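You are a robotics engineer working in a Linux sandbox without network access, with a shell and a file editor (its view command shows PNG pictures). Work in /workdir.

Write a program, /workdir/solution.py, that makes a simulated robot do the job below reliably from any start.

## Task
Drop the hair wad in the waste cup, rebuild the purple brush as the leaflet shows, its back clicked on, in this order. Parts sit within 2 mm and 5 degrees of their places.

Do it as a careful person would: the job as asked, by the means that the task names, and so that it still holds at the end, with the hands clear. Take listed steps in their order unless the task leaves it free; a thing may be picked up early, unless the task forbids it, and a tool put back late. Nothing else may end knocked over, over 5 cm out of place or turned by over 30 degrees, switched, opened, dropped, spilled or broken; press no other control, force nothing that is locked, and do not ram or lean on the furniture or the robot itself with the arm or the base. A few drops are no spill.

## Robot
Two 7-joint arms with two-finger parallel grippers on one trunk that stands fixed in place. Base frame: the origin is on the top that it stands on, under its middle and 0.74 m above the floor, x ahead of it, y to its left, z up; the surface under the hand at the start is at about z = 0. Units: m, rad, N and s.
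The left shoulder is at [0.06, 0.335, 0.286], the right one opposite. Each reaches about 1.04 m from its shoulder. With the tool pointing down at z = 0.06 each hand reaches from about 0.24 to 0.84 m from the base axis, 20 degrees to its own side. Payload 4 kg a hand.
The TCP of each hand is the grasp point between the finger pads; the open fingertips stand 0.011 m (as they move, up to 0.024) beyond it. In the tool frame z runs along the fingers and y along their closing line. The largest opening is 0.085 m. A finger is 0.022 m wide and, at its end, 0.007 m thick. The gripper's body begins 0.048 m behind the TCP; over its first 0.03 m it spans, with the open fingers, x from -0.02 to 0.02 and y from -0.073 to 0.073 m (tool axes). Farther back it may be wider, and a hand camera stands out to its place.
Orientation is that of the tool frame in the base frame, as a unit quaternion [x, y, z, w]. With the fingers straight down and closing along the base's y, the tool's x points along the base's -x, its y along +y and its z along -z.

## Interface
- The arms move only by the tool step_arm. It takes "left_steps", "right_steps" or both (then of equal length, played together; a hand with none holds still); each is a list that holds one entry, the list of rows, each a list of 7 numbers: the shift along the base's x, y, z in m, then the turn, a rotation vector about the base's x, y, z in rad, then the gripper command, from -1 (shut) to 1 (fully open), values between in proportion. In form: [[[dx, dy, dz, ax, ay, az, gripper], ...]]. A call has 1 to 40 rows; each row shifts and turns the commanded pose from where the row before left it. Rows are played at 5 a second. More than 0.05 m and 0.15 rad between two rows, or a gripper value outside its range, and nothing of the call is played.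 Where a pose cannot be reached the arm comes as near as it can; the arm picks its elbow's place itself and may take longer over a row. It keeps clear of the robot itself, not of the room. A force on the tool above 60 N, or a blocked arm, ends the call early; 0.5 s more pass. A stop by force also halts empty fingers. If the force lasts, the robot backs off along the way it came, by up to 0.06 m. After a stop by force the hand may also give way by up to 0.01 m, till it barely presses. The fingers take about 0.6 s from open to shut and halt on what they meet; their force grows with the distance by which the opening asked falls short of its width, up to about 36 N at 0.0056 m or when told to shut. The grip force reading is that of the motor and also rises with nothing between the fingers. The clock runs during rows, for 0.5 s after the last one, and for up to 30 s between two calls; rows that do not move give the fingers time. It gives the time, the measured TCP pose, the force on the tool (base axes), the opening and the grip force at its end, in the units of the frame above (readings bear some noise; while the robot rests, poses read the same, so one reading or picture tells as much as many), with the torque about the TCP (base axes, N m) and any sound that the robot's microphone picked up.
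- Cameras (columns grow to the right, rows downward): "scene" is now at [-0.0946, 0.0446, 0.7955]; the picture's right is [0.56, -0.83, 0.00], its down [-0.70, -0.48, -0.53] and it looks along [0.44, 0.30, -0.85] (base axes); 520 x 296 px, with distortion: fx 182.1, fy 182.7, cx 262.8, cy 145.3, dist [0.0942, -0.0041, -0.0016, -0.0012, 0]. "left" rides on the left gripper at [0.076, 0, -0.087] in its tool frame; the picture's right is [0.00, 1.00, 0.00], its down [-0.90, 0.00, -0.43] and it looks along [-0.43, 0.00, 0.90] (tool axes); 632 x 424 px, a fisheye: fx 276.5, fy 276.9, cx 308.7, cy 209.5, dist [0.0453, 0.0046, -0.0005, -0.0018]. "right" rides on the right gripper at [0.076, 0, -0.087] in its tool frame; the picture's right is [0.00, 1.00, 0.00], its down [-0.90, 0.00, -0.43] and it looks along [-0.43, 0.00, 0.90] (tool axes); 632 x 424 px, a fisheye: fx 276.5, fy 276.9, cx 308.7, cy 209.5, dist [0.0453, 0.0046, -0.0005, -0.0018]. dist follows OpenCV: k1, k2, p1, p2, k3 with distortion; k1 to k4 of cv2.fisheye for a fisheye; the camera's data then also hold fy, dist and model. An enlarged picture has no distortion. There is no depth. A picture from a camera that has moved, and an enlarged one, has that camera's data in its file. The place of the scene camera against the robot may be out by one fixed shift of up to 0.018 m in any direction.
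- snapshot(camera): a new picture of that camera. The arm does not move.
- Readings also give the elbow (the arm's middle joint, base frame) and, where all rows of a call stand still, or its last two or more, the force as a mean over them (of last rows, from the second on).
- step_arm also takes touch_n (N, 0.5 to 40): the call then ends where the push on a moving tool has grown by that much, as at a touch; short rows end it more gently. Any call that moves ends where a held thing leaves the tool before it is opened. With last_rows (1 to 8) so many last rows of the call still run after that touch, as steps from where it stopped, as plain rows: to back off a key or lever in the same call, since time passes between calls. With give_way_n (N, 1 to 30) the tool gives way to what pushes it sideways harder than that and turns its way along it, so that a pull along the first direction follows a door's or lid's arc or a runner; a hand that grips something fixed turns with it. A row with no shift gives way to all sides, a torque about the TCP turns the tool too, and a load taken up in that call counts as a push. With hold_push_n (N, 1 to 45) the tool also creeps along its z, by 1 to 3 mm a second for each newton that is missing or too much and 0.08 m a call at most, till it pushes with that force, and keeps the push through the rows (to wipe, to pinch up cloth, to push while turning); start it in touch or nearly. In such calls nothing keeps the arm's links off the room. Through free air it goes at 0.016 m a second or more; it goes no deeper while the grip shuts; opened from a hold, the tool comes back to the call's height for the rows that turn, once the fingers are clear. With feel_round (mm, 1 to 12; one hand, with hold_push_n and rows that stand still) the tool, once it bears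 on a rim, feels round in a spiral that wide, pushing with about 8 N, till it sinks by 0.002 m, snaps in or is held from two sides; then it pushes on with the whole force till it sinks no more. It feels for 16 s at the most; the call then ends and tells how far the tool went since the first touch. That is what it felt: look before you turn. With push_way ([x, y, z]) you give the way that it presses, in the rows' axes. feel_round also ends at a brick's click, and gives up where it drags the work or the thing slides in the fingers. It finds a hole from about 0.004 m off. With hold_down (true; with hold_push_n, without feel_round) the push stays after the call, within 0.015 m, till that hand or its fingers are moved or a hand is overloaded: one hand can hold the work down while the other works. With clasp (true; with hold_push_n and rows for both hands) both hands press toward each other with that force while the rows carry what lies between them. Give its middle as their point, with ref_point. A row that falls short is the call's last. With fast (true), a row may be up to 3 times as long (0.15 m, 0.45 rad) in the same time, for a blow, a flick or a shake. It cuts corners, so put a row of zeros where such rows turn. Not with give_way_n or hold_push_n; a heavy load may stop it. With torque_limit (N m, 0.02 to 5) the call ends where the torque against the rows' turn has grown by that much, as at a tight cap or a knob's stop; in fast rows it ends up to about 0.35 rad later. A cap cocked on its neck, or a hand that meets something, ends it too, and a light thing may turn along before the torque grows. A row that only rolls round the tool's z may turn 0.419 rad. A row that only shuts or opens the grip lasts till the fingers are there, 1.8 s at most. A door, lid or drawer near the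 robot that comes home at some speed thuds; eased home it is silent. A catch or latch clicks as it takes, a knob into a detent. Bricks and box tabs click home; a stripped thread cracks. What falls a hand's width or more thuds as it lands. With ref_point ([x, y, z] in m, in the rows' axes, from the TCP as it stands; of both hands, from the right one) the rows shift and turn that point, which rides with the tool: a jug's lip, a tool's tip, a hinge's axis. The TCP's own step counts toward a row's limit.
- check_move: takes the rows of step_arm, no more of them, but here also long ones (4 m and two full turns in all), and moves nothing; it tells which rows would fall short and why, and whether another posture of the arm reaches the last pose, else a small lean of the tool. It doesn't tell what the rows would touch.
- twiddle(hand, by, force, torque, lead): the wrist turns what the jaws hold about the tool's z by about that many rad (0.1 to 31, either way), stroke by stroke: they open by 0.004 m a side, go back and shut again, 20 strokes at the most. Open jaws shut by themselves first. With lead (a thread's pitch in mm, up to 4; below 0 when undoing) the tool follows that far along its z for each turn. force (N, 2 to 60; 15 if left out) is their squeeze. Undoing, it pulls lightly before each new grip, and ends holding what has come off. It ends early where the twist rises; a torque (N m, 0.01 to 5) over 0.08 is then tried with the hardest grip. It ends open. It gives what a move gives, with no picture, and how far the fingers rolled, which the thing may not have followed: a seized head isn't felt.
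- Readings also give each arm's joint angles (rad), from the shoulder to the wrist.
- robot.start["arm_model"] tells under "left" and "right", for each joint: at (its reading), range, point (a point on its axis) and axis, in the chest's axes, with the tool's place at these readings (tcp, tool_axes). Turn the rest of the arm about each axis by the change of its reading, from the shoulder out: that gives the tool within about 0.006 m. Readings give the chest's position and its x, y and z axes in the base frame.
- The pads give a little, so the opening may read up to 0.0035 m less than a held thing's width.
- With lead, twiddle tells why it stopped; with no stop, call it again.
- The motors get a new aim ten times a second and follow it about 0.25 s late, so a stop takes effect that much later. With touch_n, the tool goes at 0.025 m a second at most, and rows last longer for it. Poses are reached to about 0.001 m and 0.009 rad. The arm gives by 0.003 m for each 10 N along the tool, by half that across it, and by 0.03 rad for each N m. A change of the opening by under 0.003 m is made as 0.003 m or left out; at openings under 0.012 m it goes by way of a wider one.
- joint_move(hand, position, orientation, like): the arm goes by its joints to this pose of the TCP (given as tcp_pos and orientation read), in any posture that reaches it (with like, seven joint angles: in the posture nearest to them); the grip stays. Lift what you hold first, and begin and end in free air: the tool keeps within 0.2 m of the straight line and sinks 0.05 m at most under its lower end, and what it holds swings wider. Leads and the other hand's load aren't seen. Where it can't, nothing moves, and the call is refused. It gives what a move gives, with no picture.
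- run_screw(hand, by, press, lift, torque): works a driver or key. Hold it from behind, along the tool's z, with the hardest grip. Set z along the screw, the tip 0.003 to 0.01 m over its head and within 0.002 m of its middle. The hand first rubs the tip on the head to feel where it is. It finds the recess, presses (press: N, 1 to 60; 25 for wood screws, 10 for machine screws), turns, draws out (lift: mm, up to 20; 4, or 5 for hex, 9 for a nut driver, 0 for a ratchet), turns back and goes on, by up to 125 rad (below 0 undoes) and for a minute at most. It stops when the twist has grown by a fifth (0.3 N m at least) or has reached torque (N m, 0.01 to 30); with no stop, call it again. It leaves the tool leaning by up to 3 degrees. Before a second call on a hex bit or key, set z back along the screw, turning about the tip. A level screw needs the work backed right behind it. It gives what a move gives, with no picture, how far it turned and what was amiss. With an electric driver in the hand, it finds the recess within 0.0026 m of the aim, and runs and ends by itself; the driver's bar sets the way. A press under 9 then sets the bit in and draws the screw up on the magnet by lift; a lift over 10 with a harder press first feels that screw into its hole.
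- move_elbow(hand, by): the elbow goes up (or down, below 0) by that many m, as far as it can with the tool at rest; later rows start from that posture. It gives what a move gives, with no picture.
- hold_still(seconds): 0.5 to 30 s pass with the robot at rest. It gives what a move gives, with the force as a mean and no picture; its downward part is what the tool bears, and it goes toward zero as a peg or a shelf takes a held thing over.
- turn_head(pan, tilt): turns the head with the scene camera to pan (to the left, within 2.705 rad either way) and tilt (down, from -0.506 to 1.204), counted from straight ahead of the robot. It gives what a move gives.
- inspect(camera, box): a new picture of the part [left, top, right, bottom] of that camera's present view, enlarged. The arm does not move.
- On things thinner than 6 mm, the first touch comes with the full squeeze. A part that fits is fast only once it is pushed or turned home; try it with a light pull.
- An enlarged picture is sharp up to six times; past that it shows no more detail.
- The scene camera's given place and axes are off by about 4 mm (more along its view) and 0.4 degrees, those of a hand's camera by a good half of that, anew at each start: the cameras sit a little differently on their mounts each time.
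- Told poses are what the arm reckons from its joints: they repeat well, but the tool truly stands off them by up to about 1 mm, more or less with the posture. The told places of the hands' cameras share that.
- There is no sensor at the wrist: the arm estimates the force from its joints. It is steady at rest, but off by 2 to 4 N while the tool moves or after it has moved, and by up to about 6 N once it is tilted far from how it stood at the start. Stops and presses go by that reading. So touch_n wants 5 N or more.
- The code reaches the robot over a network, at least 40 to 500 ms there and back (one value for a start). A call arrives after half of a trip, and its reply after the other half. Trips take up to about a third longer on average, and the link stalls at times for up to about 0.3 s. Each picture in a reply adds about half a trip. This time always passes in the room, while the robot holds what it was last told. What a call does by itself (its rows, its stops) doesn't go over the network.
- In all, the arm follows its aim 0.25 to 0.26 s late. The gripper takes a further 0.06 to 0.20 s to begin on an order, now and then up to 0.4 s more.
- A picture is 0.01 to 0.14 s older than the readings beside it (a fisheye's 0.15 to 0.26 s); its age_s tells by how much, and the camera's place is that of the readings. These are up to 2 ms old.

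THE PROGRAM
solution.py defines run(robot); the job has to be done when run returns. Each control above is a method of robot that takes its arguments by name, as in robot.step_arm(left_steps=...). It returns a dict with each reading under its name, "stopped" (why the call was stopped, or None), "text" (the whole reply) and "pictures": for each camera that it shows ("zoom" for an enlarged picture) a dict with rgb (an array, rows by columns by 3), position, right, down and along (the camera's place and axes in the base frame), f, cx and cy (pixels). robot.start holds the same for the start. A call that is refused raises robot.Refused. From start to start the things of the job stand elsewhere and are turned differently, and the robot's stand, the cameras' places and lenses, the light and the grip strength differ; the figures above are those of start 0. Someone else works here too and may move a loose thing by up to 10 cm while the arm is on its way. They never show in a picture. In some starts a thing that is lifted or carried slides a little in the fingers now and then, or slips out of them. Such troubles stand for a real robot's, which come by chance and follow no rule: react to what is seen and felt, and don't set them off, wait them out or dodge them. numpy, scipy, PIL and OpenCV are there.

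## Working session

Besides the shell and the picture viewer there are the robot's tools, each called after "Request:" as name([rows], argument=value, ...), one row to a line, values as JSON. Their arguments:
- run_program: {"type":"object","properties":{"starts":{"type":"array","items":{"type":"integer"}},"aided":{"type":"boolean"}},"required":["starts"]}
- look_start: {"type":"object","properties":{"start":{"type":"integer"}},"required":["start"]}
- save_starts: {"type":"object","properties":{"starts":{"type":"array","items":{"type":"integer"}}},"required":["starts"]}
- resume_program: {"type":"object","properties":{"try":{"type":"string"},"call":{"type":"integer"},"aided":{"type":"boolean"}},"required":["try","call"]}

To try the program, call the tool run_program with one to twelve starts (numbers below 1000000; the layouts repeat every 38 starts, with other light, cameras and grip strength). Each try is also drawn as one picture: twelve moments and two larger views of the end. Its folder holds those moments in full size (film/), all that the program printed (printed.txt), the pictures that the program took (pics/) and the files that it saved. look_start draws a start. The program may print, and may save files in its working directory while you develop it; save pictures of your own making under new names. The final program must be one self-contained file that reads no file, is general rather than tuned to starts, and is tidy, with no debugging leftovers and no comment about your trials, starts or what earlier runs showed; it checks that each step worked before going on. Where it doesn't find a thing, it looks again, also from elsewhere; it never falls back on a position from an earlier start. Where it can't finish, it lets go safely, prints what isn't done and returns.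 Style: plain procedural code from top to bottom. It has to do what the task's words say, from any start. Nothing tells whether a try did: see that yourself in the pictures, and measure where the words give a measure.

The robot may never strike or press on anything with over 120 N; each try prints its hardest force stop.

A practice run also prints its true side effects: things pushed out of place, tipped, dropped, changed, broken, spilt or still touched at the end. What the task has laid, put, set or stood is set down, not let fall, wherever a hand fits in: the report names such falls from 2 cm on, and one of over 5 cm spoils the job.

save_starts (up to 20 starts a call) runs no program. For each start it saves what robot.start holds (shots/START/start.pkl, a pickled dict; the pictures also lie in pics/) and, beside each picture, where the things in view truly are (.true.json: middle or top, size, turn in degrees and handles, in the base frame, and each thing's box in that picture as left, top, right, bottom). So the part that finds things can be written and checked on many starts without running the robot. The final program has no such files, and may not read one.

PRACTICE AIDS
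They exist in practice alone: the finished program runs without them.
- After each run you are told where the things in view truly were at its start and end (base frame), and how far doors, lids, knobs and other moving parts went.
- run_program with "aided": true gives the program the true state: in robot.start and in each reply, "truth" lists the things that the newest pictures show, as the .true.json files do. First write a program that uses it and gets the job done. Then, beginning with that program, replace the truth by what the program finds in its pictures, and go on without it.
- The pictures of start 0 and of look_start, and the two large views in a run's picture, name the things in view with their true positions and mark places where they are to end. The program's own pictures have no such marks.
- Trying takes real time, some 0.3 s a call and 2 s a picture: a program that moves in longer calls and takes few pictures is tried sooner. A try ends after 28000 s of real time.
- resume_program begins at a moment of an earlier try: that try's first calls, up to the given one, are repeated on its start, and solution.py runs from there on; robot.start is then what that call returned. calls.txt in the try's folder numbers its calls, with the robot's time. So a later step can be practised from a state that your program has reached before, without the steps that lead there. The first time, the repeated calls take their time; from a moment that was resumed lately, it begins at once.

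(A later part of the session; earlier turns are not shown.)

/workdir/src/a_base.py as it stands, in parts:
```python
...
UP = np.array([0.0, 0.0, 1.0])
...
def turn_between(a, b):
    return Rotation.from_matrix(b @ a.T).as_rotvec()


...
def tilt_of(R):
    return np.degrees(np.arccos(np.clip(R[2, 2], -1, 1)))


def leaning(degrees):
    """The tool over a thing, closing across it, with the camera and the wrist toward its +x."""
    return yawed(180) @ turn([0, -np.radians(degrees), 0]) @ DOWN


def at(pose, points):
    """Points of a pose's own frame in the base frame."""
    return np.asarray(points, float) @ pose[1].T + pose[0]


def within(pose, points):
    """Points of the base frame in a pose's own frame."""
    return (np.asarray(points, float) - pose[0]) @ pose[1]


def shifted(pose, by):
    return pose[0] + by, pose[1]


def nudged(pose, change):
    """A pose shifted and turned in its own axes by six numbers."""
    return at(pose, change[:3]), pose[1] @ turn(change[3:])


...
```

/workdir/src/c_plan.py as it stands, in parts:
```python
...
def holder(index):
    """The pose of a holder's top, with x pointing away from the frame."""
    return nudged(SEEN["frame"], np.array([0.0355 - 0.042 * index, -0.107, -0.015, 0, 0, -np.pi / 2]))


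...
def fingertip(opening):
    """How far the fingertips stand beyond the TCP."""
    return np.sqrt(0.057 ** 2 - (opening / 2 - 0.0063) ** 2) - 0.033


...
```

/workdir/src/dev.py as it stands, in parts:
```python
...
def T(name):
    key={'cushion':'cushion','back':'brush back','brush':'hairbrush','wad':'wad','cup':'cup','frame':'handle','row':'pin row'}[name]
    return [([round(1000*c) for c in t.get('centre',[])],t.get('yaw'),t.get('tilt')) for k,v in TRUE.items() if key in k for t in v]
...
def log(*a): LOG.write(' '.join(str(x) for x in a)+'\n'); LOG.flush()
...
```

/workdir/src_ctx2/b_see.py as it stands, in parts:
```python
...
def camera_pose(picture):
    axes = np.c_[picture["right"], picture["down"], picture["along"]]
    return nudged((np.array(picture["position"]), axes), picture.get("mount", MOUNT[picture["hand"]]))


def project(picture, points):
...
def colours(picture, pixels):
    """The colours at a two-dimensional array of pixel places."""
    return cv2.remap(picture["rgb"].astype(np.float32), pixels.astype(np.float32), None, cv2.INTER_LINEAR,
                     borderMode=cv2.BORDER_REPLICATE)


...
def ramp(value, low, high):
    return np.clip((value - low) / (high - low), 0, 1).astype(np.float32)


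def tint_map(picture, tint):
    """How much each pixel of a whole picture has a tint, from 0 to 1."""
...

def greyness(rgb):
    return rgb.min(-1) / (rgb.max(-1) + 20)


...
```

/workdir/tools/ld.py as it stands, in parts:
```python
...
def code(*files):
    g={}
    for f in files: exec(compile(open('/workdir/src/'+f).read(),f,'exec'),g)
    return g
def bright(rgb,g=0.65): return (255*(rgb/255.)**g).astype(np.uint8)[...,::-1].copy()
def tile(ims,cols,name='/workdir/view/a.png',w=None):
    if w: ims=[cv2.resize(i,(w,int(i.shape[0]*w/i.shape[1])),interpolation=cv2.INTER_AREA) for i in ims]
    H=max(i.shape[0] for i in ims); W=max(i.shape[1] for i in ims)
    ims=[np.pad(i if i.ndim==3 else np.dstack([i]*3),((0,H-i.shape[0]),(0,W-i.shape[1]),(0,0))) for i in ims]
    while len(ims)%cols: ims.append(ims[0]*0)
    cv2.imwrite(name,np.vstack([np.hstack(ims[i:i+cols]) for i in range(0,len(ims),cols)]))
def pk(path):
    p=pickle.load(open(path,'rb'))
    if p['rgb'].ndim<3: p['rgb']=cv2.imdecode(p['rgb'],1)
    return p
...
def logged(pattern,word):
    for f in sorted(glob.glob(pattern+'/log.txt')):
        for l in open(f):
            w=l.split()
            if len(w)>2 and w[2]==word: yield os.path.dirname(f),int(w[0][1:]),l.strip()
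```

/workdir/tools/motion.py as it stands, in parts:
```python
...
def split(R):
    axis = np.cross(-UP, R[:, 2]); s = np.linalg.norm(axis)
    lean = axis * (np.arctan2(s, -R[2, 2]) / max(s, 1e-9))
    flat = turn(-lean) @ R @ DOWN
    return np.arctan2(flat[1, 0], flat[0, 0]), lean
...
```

View /workdir/view/a.png

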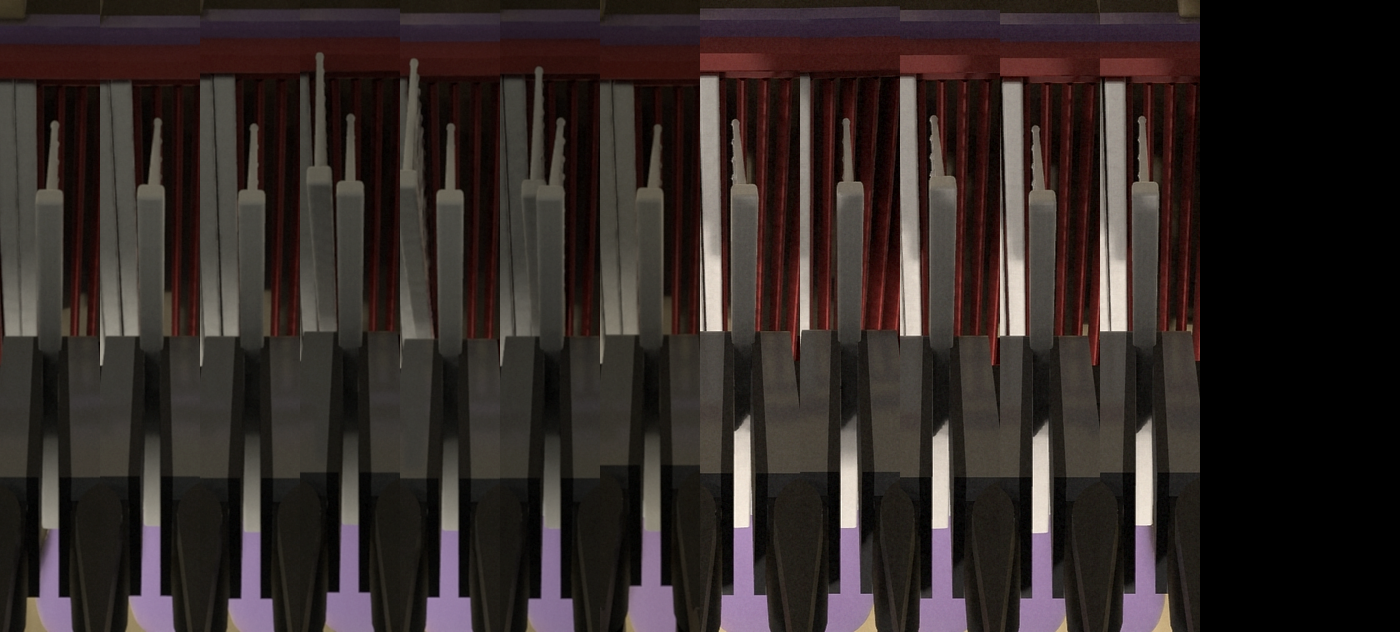

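```bash
cd /workdir; python3 - <<'E'
import re,glob,numpy as np
num=lambda s:[float(x) for x in re.findall(r'-?\d+\.?\d*',s)]
R=[]
for f in sorted(glob.glob('runs/022_*/log.txt')):
    m=c=None;stops=0;cur=None
    for l in open(f):
        w=l.split()
        if len(w)<3: continue
        if w[2]=='match': m=num(l.split('match')[1])
        if w[2]=='close_on': c=num(l.split('left')[-1])
        if w[1]=='stop': stops+=1
        if w[2]=='fit_ends' and m:
            e=num(l.split('fit_ends')[1]); stops=0
            cur=[int(f.split('start')[1].split('/')[0]),m[0],m[1]-m[6],m[2]-m[7],m[4],c[1]-m[2],c[1]-m[7],c[3],c[5]*1000,e[3],e[17]]; m=None
        if w[2]=='sink' and cur: R.append(cur+[stops]); cur=None
np.set_printoptions(precision=1,suppress=True,linewidth=150)
R=np.array(R); print('start score dx dy yaw tcp-seen tcp-true tcpyaw w roll truetilt stops'); print(R[np.abs(R[:,9])>1.6]); print(R.mean(0),R.std(0)); print(np.corrcoef(R[:,[3,5,6,9]].T))
E
```

```text
start score dx dy yaw tcp-seen tcp-true tcpyaw w roll truetilt stops
[[10.   0.5  0.9  0.9 -0.1 -0.1  0.8  0.   3.6 -1.8  2.   0. ]
 [10.   0.6  0.4  0.9 -0.1  0.1  1.  -0.1  4.  -2.   3.   0. ]
 [16.   0.4  0.2 -1.5 -2.1  0.4 -1.1 -1.5  3.9  7.1  4.   1. ]
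 [ 2.   0.4 -1.1  1.8 -0.1 -0.2  1.6 -0.2  4.  -6.   3.   8. ]
 [25.   0.4 -0.4 -0.5 -1.4  0.2 -0.3 -0.9  3.9  7.6  2.   8. ]
 [ 8.   0.5  0.5 -1.2 -0.6  0.4 -0.8 -0.5  4.   1.8  3.   1. ]]
[13.5  0.5 -0.3 -0.2 -0.5 -0.1 -0.3 -0.4  3.7  0.3  1.4  0.8] [7.6 0.1 1.5 0.8 0.5 0.4 0.9 0.4 0.2 1.9 1.  2.1]
[[ 1.  -0.1  0.9 -0.6]
 [-0.1  1.   0.4  0. ]
 [ 0.9  0.4  1.  -0.5]
 [-0.6  0.  -0.5  1. ]]
```

```bash
cd /workdir; cat > tools/t6.py <<'E'
import sys; sys.path.insert(0,'tools')
from ld import *
g=code('a_base.py','b_see.py','c_plan.py'); globals().update(g)
ims=[];ms=[]
L=list(logged('runs/022_*','match'))
for d,n,l in L[::7][:8]:
    p=pk(f'{d}/p{n:03d}.pkl')
    ims.append(bright(p['rgb'],.9)[60:330,240:390]); ms.append((255*tint_map(p,'white')).astype(np.uint8)[60:330,240:390])
tile([cv2.resize(i,None,fx=1.3,fy=1.3) for i in ims+ms],len(ims))
E
python3 tools/t6.py
```

```text
(no output)
```

View /workdir/view/a.png

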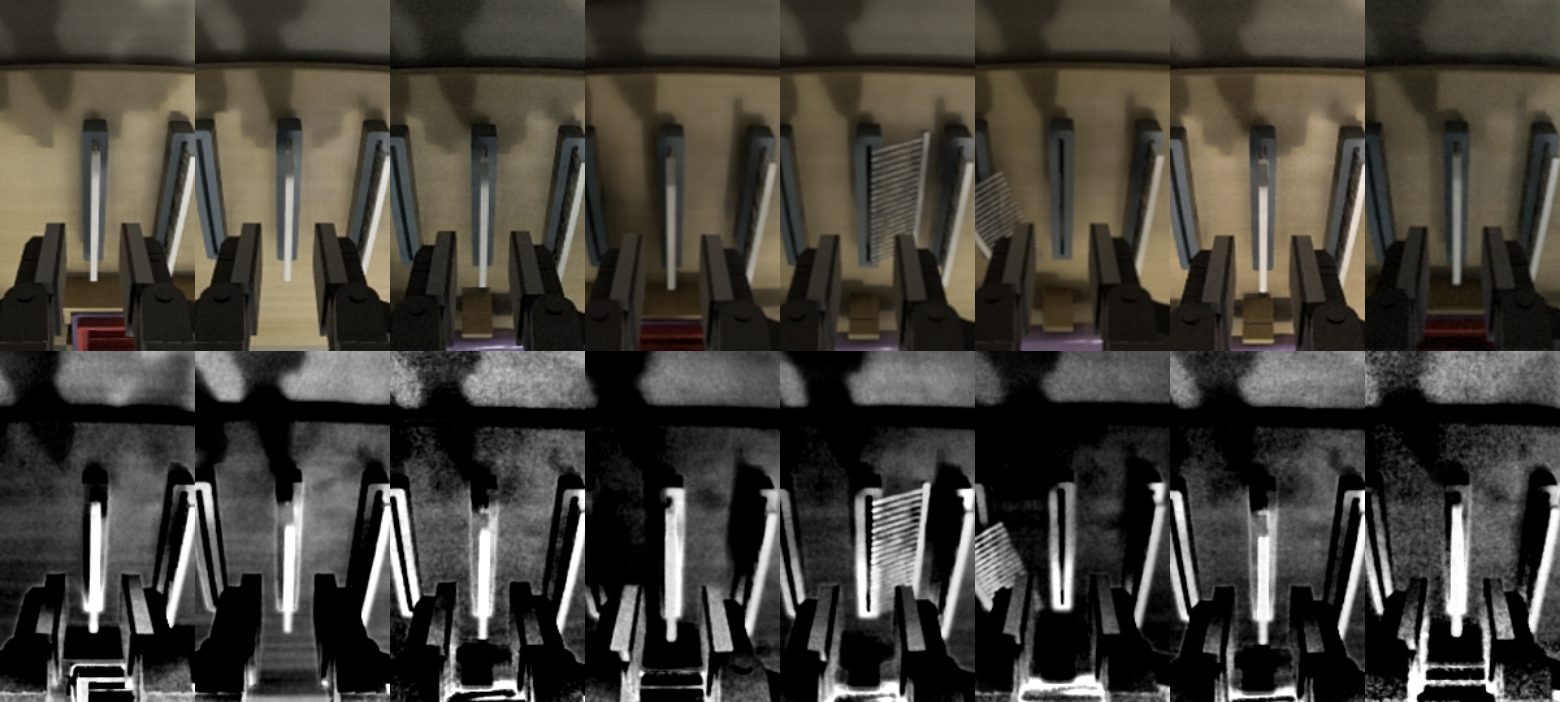

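```bash
cd /workdir; python3 - <<'E'
s=open('src/b_see.py').read()
a=s.index('def greyness(')
s=s[:a]+'''# ---------------------------------------------------------------- seeing pin rows

def greyness(rgb):
    """How much colours are of the rows' neutral grey, from 0 to 1."""
    red, green, blue = np.moveaxis(rgb, -1, 0)
    return ramp((np.abs(red - green) + np.abs(blue - green)) / (green + 10), 0.45, 0.15) * ramp(green, 25, 60)


def sampled(picture, pose, x, y):
    """The colours on a grid in a pose's own level."""
    x, y = np.meshgrid(x, y, indexing="ij")
    return colours(picture, project(picture, at(pose, np.stack([x, y, 0 * x], -1))))


def spine_at(picture, pose):
    """The pose of a row that stands within 2 mm to either side of a pose, or None."""
    across = np.arange(-58, 59) * 0.0001
    profile = np.log(sampled(picture, pose, np.linspace(-0.036, 0.03, 23), across).min(-1) + 8).mean(0)
    left, middle, right = [np.correlate(profile, np.repeat(weights, 11) / 11 / sum(weights)) for weights in (
        [1, 1, 0, 0, 0, 0, 0], [0, 0, 1, 1, 1, 0, 0], [0, 0, 0, 0, 0, 1, 1])]
    best = np.argmax(2 * middle - left - right)
    if middle[best] - max(left[best], right[best]) < 0.15:
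        return None
    return shifted(pose, pose[1][:, 1] * across[best + 38])


def bar_end(picture, point, inner, outer, way):
    """The pixel, near a point, where a grey bar ends between these distances from its middle line,
    going up (-1) or down (1) the picture; and how clear that end is. A pin may lean to either side."""
    pin = outer < 0.001
    along, across = np.mgrid[-130:131, -50:51] * 0.0001
    scale = picture["f"] / within(camera_pose(picture), point)[2]
    pixels = project(picture, point) + scale * np.stack([across, way * along], -1)
    x, y = along[110:-110, 22:-22], np.abs(across[110:-110, 22:-22])
    strip, flanks = (y >= inner) & (y < outer), (y > outer + 0.0002) & (y < outer + 0.0008) & (x < 0)
    grey = greyness(colours(picture, pixels))
    before, beyond, beside = [cv2.matchTemplate(grey, (area / area.sum()).astype(np.float32), cv2.TM_CCORR)
                              for area in (strip & (x < 0), strip & (x > 0), flanks)]
    scores = before - np.maximum(beyond, beside) if pin else (before - beyond) * (np.arange(45) == 22)
    i, j = np.unravel_index(np.argmax(scores), scores.shape)
    return pixels[i + 20, j + 28], scores[i, j]


def fit_ends(picture, guess):
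    """The pose of a row in the fingers, from its nearest pin's tip and the two ends of its spine."""
    points = np.array([[0.0375, 0.0, -0.0308], [0.041, 0.0, -0.003], [-0.041, 0.0, 0.0]])
    found, scores = zip(*[bar_end(picture, point, *bar) for point, bar in zip(
        at(guess, points), [(0.0, 0.0006, -1), (0.0009, 0.0018, -1), (0.0, 0.0012, 1)])])
    doubts = np.array([0.003, 0.0003, 0.003, 0.05, 0.06, 0.001])
    blur = 0.001 * picture["f"]
    change = least_squares(lambda change: np.r_[
        (project(picture, at(nudged(guess, change), points)) - found).ravel() / blur, change / doubts],
        np.zeros(6), x_scale=doubts).x
    return nudged(guess, change), scores, found


'''
open('src/b_see.py','w').write(s)
E
cat > tools/t6.py <<'E'
import sys,re; sys.path.insert(0,'tools')
from ld import *
g=code('a_base.py','b_see.py','c_plan.py'); globals().update(g)
np.set_printoptions(precision=2,suppress=True,linewidth=150)
num=lambda s:[float(x) for x in re.findall(r'-?\d+\.?\d*',s)]
out={}
for d,n,l in logged('runs/022_*','match'):
    p=pk(f'{d}/p{n:03d}.pkl'); g['SEEN'].update(p['seen']); m=num(l.split('match')[1])
    k=int(np.argmin([abs(holder(i)[0][1]-m[2]/1000) for i in range(10)]))
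    e=shifted(holder(k),0.018*UP); r=spine_at(p,e)
    out.setdefault(d[9:],[]).append('none' if r is None else '%.1f'%(r[0][1]*1000-m[7]))
for k,v in out.items(): print(k,*v)
A=[]
for d,n,l in logged('runs/022_*','fit_ends'):
    p=pk(f'{d}/p{n:03d}.pkl'); v=num(l.split('fit_ends')[1])
    R=p['tool'][1]@leaning(12).T; guess=(p['tool'][0]+p['tool'][1][:,2]*fingertip(.004)+R[:,2]*.005,R)
    pose,sc,found=fit_ends(p,guess)
    pts=np.array([[0.0375, 0.0, -0.0308], [0.041, 0.0, -0.003], [-0.041, 0.0, 0.0]])
    res=(np.array(found)-project(p,at(guess,pts)))/p['f']*within(camera_pose(p),at(guess,pts))[:,2:]*1000
    c=at(pose,[0,0,-.0155])*1000
    A.append(np.r_[within(guess,pose[0])*1000,np.degrees(turn_between(guess[1],pose[1])@guess[1])[:2],sc,c-v[13:16],res[:,1],tilt_of(pose[1]),v[17]])
A=np.array(A); print('d(3) roll pitch scores(3) c-T(3) res(3) tilt T'); print(np.median(A,0)); print(A.std(0)); print(A.min(0)); print(A[(np.abs(A[:,3])>2.5)|(np.abs(A[:,2])>2.5)|(A[:,5:8].min(1)<.35)])
E
python3 tools/t6.py
```

```text
start10 0.9 0.8 0.6 0.9 0.9 0.9 0.8 0.8 0.7 0.7
start16 -0.5 -0.7 -0.3 -0.4 -0.8 -0.8 -0.9 -0.9 -0.8 -0.9
start2 0.8 0.8 0.8 0.9 0.6 0.7 1.6 none none
start21 0.6 0.5 0.6 0.7 0.7 none none none none
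start25 0.4 0.3 0.2 0.3 0.1 0.1 -0.1 0.2 -0.3 -0.0
start8 -0.6 -0.9 -0.8 -0.5 -0.7 -0.7 -0.8 -0.8 -0.9 -0.8 -0.9
d(3) roll pitch scores(3) c-T(3) res(3) tilt T
[ 0.18 -0.01 -0.23  0.39  0.41  0.9   0.63  0.91  0.06 -0.34 -0.12  0.   -0.4   0.1   1.46  1.  ]
[2.65 0.06 4.29 1.68 6.15 0.09 0.22 0.13 1.18 2.92 8.74 1.92 3.14 0.96 5.75 1.26]
[ -1.73  -0.18 -11.83  -3.16  -9.19   0.62   0.28   0.44  -0.67  -4.65 -10.21 -10.6  -10.3   -3.6    0.2    0.  ]
[[ -1.54   0.07  -1.05  -3.16   0.21   0.92   0.45   0.51   0.06   0.64  -0.04   1.     0.7    0.1    2.89   2.  ]
 [  0.38   0.08  -0.33  -2.73   0.33   0.96   0.45   0.75  -0.4    0.36  -0.06  -0.4   -0.6   -0.3    3.02   2.  ]
 [  1.44   0.01 -10.83  -3.06  18.93   0.79   0.39   0.69   0.73  -3.37 -10.02   0.1   -9.4    0.    18.97   3.  ]
 [  0.88  -0.09  -0.03   3.06   1.93   0.94   0.49   0.97   0.67  -0.71  -0.13  -0.4   -1.4    0.7    3.84   4.  ]
 [ 16.89  -0.18  17.45   2.06  -9.19   0.71   0.47   0.68   8.43  18.39  59.95 -10.6   -1.5    0.1   13.32   0.  ]
 [  1.24  -0.14 -11.47   1.5   19.41   0.81   0.39   0.74   0.08  -4.41 -10.01  -0.1   -9.8   -0.1   19.41   1.  ]
 [  0.96  -0.15 -11.83   2.03  19.35   0.71   0.31   0.97   0.23  -4.49 -10.21   0.    -9.7   -0.3   19.13   2.  ]
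 [ -0.45  -0.09   1.35   3.72  -1.05   0.79   0.28   0.91  -0.37   0.11   1.16   0.9    1.5    0.8    3.68   2.  ]
 [ -0.65  -0.07   0.13   1.93   1.25   0.79   0.34   0.98  -0.6   -0.64   0.13   0.9    0.2    1.3    5.94   7.  ]
 [  1.81  -0.08   1.16   3.47  -0.07   0.71   0.33   0.98  -0.26   0.06   1.27  -1.1   -0.9    0.     3.47   3.  ]
 [  0.59  -0.14 -10.61   1.8   19.84   0.83   0.41   0.98  -0.47  -4.65  -9.44   0.9   -9.     1.3   19.68   2.  ]
 [  1.85  -0.13 -10.48   1.64  19.64   0.78   0.39   0.83   0.08  -4.18  -9.93  -0.1   -9.9    0.6   19.4    1.  ]
 [  0.2   -0.06   1.55   3.12  -0.92   0.72   0.32   0.98  -0.31   0.72   1.63   0.4    1.     0.7    3.61   3.  ]
 [  0.77  -0.07   1.85   3.49  -1.     0.76   0.29   0.96  -0.06   0.48   1.76   0.     0.7    0.6    3.96   3.  ]
 [  2.05  -0.14 -11.3    1.1   19.23   0.68   0.28   0.94  -0.21  -4.33  -9.88  -0.7  -10.3   -0.5   19.03   0.  ]]
```

```bash
cd /workdir; python3 - <<'E'
s=open('src/b_see.py').read()
a=s.index('def bar_end('); b=s.index('def fit_ends')
s=s[:a]+'''def bar_end(picture, point, half, way):
    """The pixel, near a point, where a grey bar of this half width ends, going up (-1) or down (1) the
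    picture; and how clear that end is. A pin, being thin, may also lean to either side."""
    along, across = np.mgrid[-130:131, -50:51] * 0.0001
    scale = picture["f"] / within(camera_pose(picture), point)[2]
    pixels = project(picture, point) + scale * np.stack([across, way * along], -1)
    x, y = along[110:-110, 22:-22], np.abs(across[110:-110, 22:-22])
    grey = greyness(colours(picture, pixels))
    before, beyond, beside = [cv2.matchTemplate(grey, (area / area.sum()).astype(np.float32), cv2.TM_CCORR) for area in (
        (y < half) & (x < 0), (y < half) & (x > 0), (np.abs(y - half - 0.0005) < 0.0003) & (x < 0))]
    scores = before - np.maximum(beyond, beside) if half < 0.001 else before * (before - beyond) * (np.arange(45) == 22)
    i, j = np.unravel_index(np.argmax(scores), scores.shape)
    return pixels[i + 20, j + 28], scores[i, j]


'''+s[b:]
s=s.replace("[(0.0, 0.0006, -1), (0.0009, 0.0018, -1), (0.0, 0.0012, 1)]","[(0.0006, -1), (0.0018, -1), (0.0012, 1)]")
open('src/b_see.py','w').write(s)
t=open('tools/t6.py').read()
t=t.replace("    c=at(pose","""    ac=np.arange(-40,41)*.0001; pr=greyness(sampled(p,guess,np.linspace(.022,.036,8),ac)).mean(0); pr=np.where(np.abs(ac)<.0028,pr,0); lat.setdefault(d[9:],[]).append(round(1000*float((pr*ac).sum()/pr.sum()),2))
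    c=at(pose""").replace("A=[]\n","A=[]; lat={}\n")
t+="for k,v in lat.items(): print(k,v)\n"
open('tools/t6.py','w').write(t)
E
python3 tools/t6.py | tail -n +7
```

```text
d(3) roll pitch scores(3) c-T(3) res(3) tilt T
[ 0.03 -0.01 -0.04  0.39  0.3   0.9   0.43  0.87 -0.03 -0.32 -0.13  0.    0.    0.1   1.46  1.  ]
[2.65 0.05 2.43 1.75 1.38 0.09 0.1  0.15 1.18 2.62 8.04 1.92 1.2  0.96 1.94 1.26]
[ -1.8   -0.18  -1.28  -3.33  -9.3    0.62   0.25   0.37  -0.77  -1.86  -0.78 -10.6   -4.9   -3.6    0.22   0.  ]
[[ -1.58   0.07  -1.19  -3.16   0.38   0.92   0.43   0.43   0.06   0.55  -0.19   1.     0.6    0.1    2.91   2.  ]
 [  0.3    0.08  -0.47  -2.73   0.3    0.96   0.44   0.57  -0.4    0.29  -0.21  -0.4   -0.6   -0.4    3.03   2.  ]
 [ -0.23   0.09  -0.57  -3.33   0.6    0.79   0.44   0.58   0.74  -0.21  -0.58   0.1   -0.3    0.     3.48   3.  ]
 [  0.88  -0.09  -0.03   3.06   1.93   0.94   0.51   0.97   0.67  -0.71  -0.13  -0.4   -1.4    0.7    3.84   4.  ]
 [  1.41  -0.01  -0.01  -0.    -0.6    0.9    0.25   0.87  -0.08   0.29  -0.1   -1.4   -1.    -1.2    2.55   2.  ]
 [  0.99   0.07  -0.69  -2.34  -0.03   0.87   0.3    0.96  -0.24  -0.37  -0.78  -1.2   -1.2   -1.2    2.54   3.  ]
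 [ 16.93  -0.18  17.55   2.06  -9.3    0.71   0.3    0.67   8.44  18.44  60.06 -10.6   -1.4    0.1   13.41   0.  ]
 [  0.03  -0.03   0.55   0.97  -0.11   0.74   0.35   0.9   -0.5    0.05   0.43   0.2    0.3    0.4    0.86   0.  ]
 [  0.18   0.05  -0.31  -1.95  -0.04   0.7    0.32   0.71  -0.44   0.31   0.06  -0.3   -0.3   -0.4    1.74   2.  ]
 [  0.92   0.06  -0.09  -2.33  -0.13   0.69   0.33   0.91  -0.67   0.35  -0.19  -0.9   -0.8   -0.7    2.08   2.  ]
 [  0.25  -0.01   0.94   0.78  -0.02   0.62   0.3    0.99  -0.    -0.12   0.4    0.2    0.3    0.7    0.82   1.  ]
 [  0.15  -0.06   0.11   2.15  -0.19   0.81   0.3    0.74  -0.17  -0.32   0.7   -0.1    0.    -0.1    2.25   1.  ]
 [ -0.17  -0.08  -0.2    2.75  -0.48   0.71   0.29   0.96  -0.07  -0.41   0.57   0.     0.2   -0.4    2.7    2.  ]
 [ -0.78  -0.11   0.38   3.72  -0.12   0.79   0.3    0.85  -0.35  -0.46   0.18   0.9    0.9    0.7    3.51   2.  ]
 [  1.65  -0.09   0.49   3.47   0.74   0.71   0.35   0.96  -0.25  -0.32   0.6   -1.1   -1.4    0.     3.55   3.  ]
 [ -0.41  -0.06   1.13   2.53  -0.1    0.83   0.34   0.97  -0.77  -0.41   1.41   0.9    1.     1.2    2.48   2.  ]
 [  0.63  -0.05   0.92   2.32   0.17   0.78   0.29   0.81  -0.18  -0.29   0.59  -0.1   -0.1    0.6    2.3    1.  ]
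 [  0.12  -0.07   1.27   3.12  -0.6    0.72   0.33   0.97  -0.31   0.55   1.35   0.4    0.8    0.7    3.51   3.  ]
 [  0.7   -0.07   1.57   3.49  -0.69   0.76   0.33   0.94  -0.06   0.31   1.48   0.     0.5    0.6    3.88   3.  ]
 [  0.72  -0.04   0.01   1.76  -0.31   0.68   0.27   0.92  -0.48  -0.52   0.59  -0.7   -0.5   -0.6    1.94   0.  ]
 [ -1.08  -0.01  -0.44   0.39   0.59   0.89   0.31   0.97   0.16  -1.26  -0.06   0.9    0.5    0.6    0.62   2.  ]
 [ -0.77  -0.01   0.13   0.59   0.7    0.91   0.33   0.54  -0.09  -1.08   0.1    0.9    0.5    1.     0.82   2.  ]]
start10 [-0.51, -0.43, -0.25, -0.44, -0.51, -0.49, -0.52, -0.57, -0.45, -0.51]
start16 [0.15, -0.01, -0.03, 0.19, -0.24, -0.2, 0.21, 0.16, 0.16, -0.16]
start2 [0.23, 0.57, 0.57, 0.43, 0.46, 0.46, 0.2, -0.13, 0.48, 0.52]
start21 [0.35, -0.03, 0.56, 0.39]
start25 [0.59, 0.58, 0.59, 0.69, 0.59, 0.55, 0.33, 0.73, 0.43, 0.59, 0.84]
start8 [-0.43, 0.17, -0.11, -0.04, -0.0, -0.21, -0.57, 0.04, 0.02, -0.2]
```

```bash
cd /workdir; ls; wc -l src/*.py tools/*
```

```text
__pycache__
pics
runs
shots
solution.py
src
src_ctx2
start0
tools
view
   180 src/a_base.py
   283 src/b_see.py
   232 src/c_plan.py
   101 src/d_wad.py
    67 src/dev.py
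   170 src/e_parts.py
    64 src/f_rows.py
    39 src/g_main.py
    18 src/x1.py
    19 src/x2.py
    21 src/x3.py
    24 src/x4.py
    15 src/x5.py
     6 src/x6.py
     7 src/x7.py
    11 src/x_survey.py
    15 src/xlib.py
     3 tools/build.sh
    46 tools/cal1.py
    23 tools/cal2.py
    14 tools/cat.py
    25 tools/col.py
    17 tools/e1.py
    23 tools/e2.py
    24 tools/e3.py
    83 tools/e4.py
    21 tools/e5.py
    18 tools/e6.py
    30 tools/e7.py
    50 tools/explib.py
    19 tools/kin.py
    27 tools/ld.py
    17 tools/mock.py
    11 tools/mont.py
   108 tools/motion.py
     7 tools/names.py
    16 tools/rect.py
     8 tools/t1.py
    27 tools/t2.py
    11 tools/t3.py
    26 tools/t4.py
    18 tools/t5.py
    24 tools/t6.py
    42 tools/vis.py
    20 tools/wb.py
  2030 total
```

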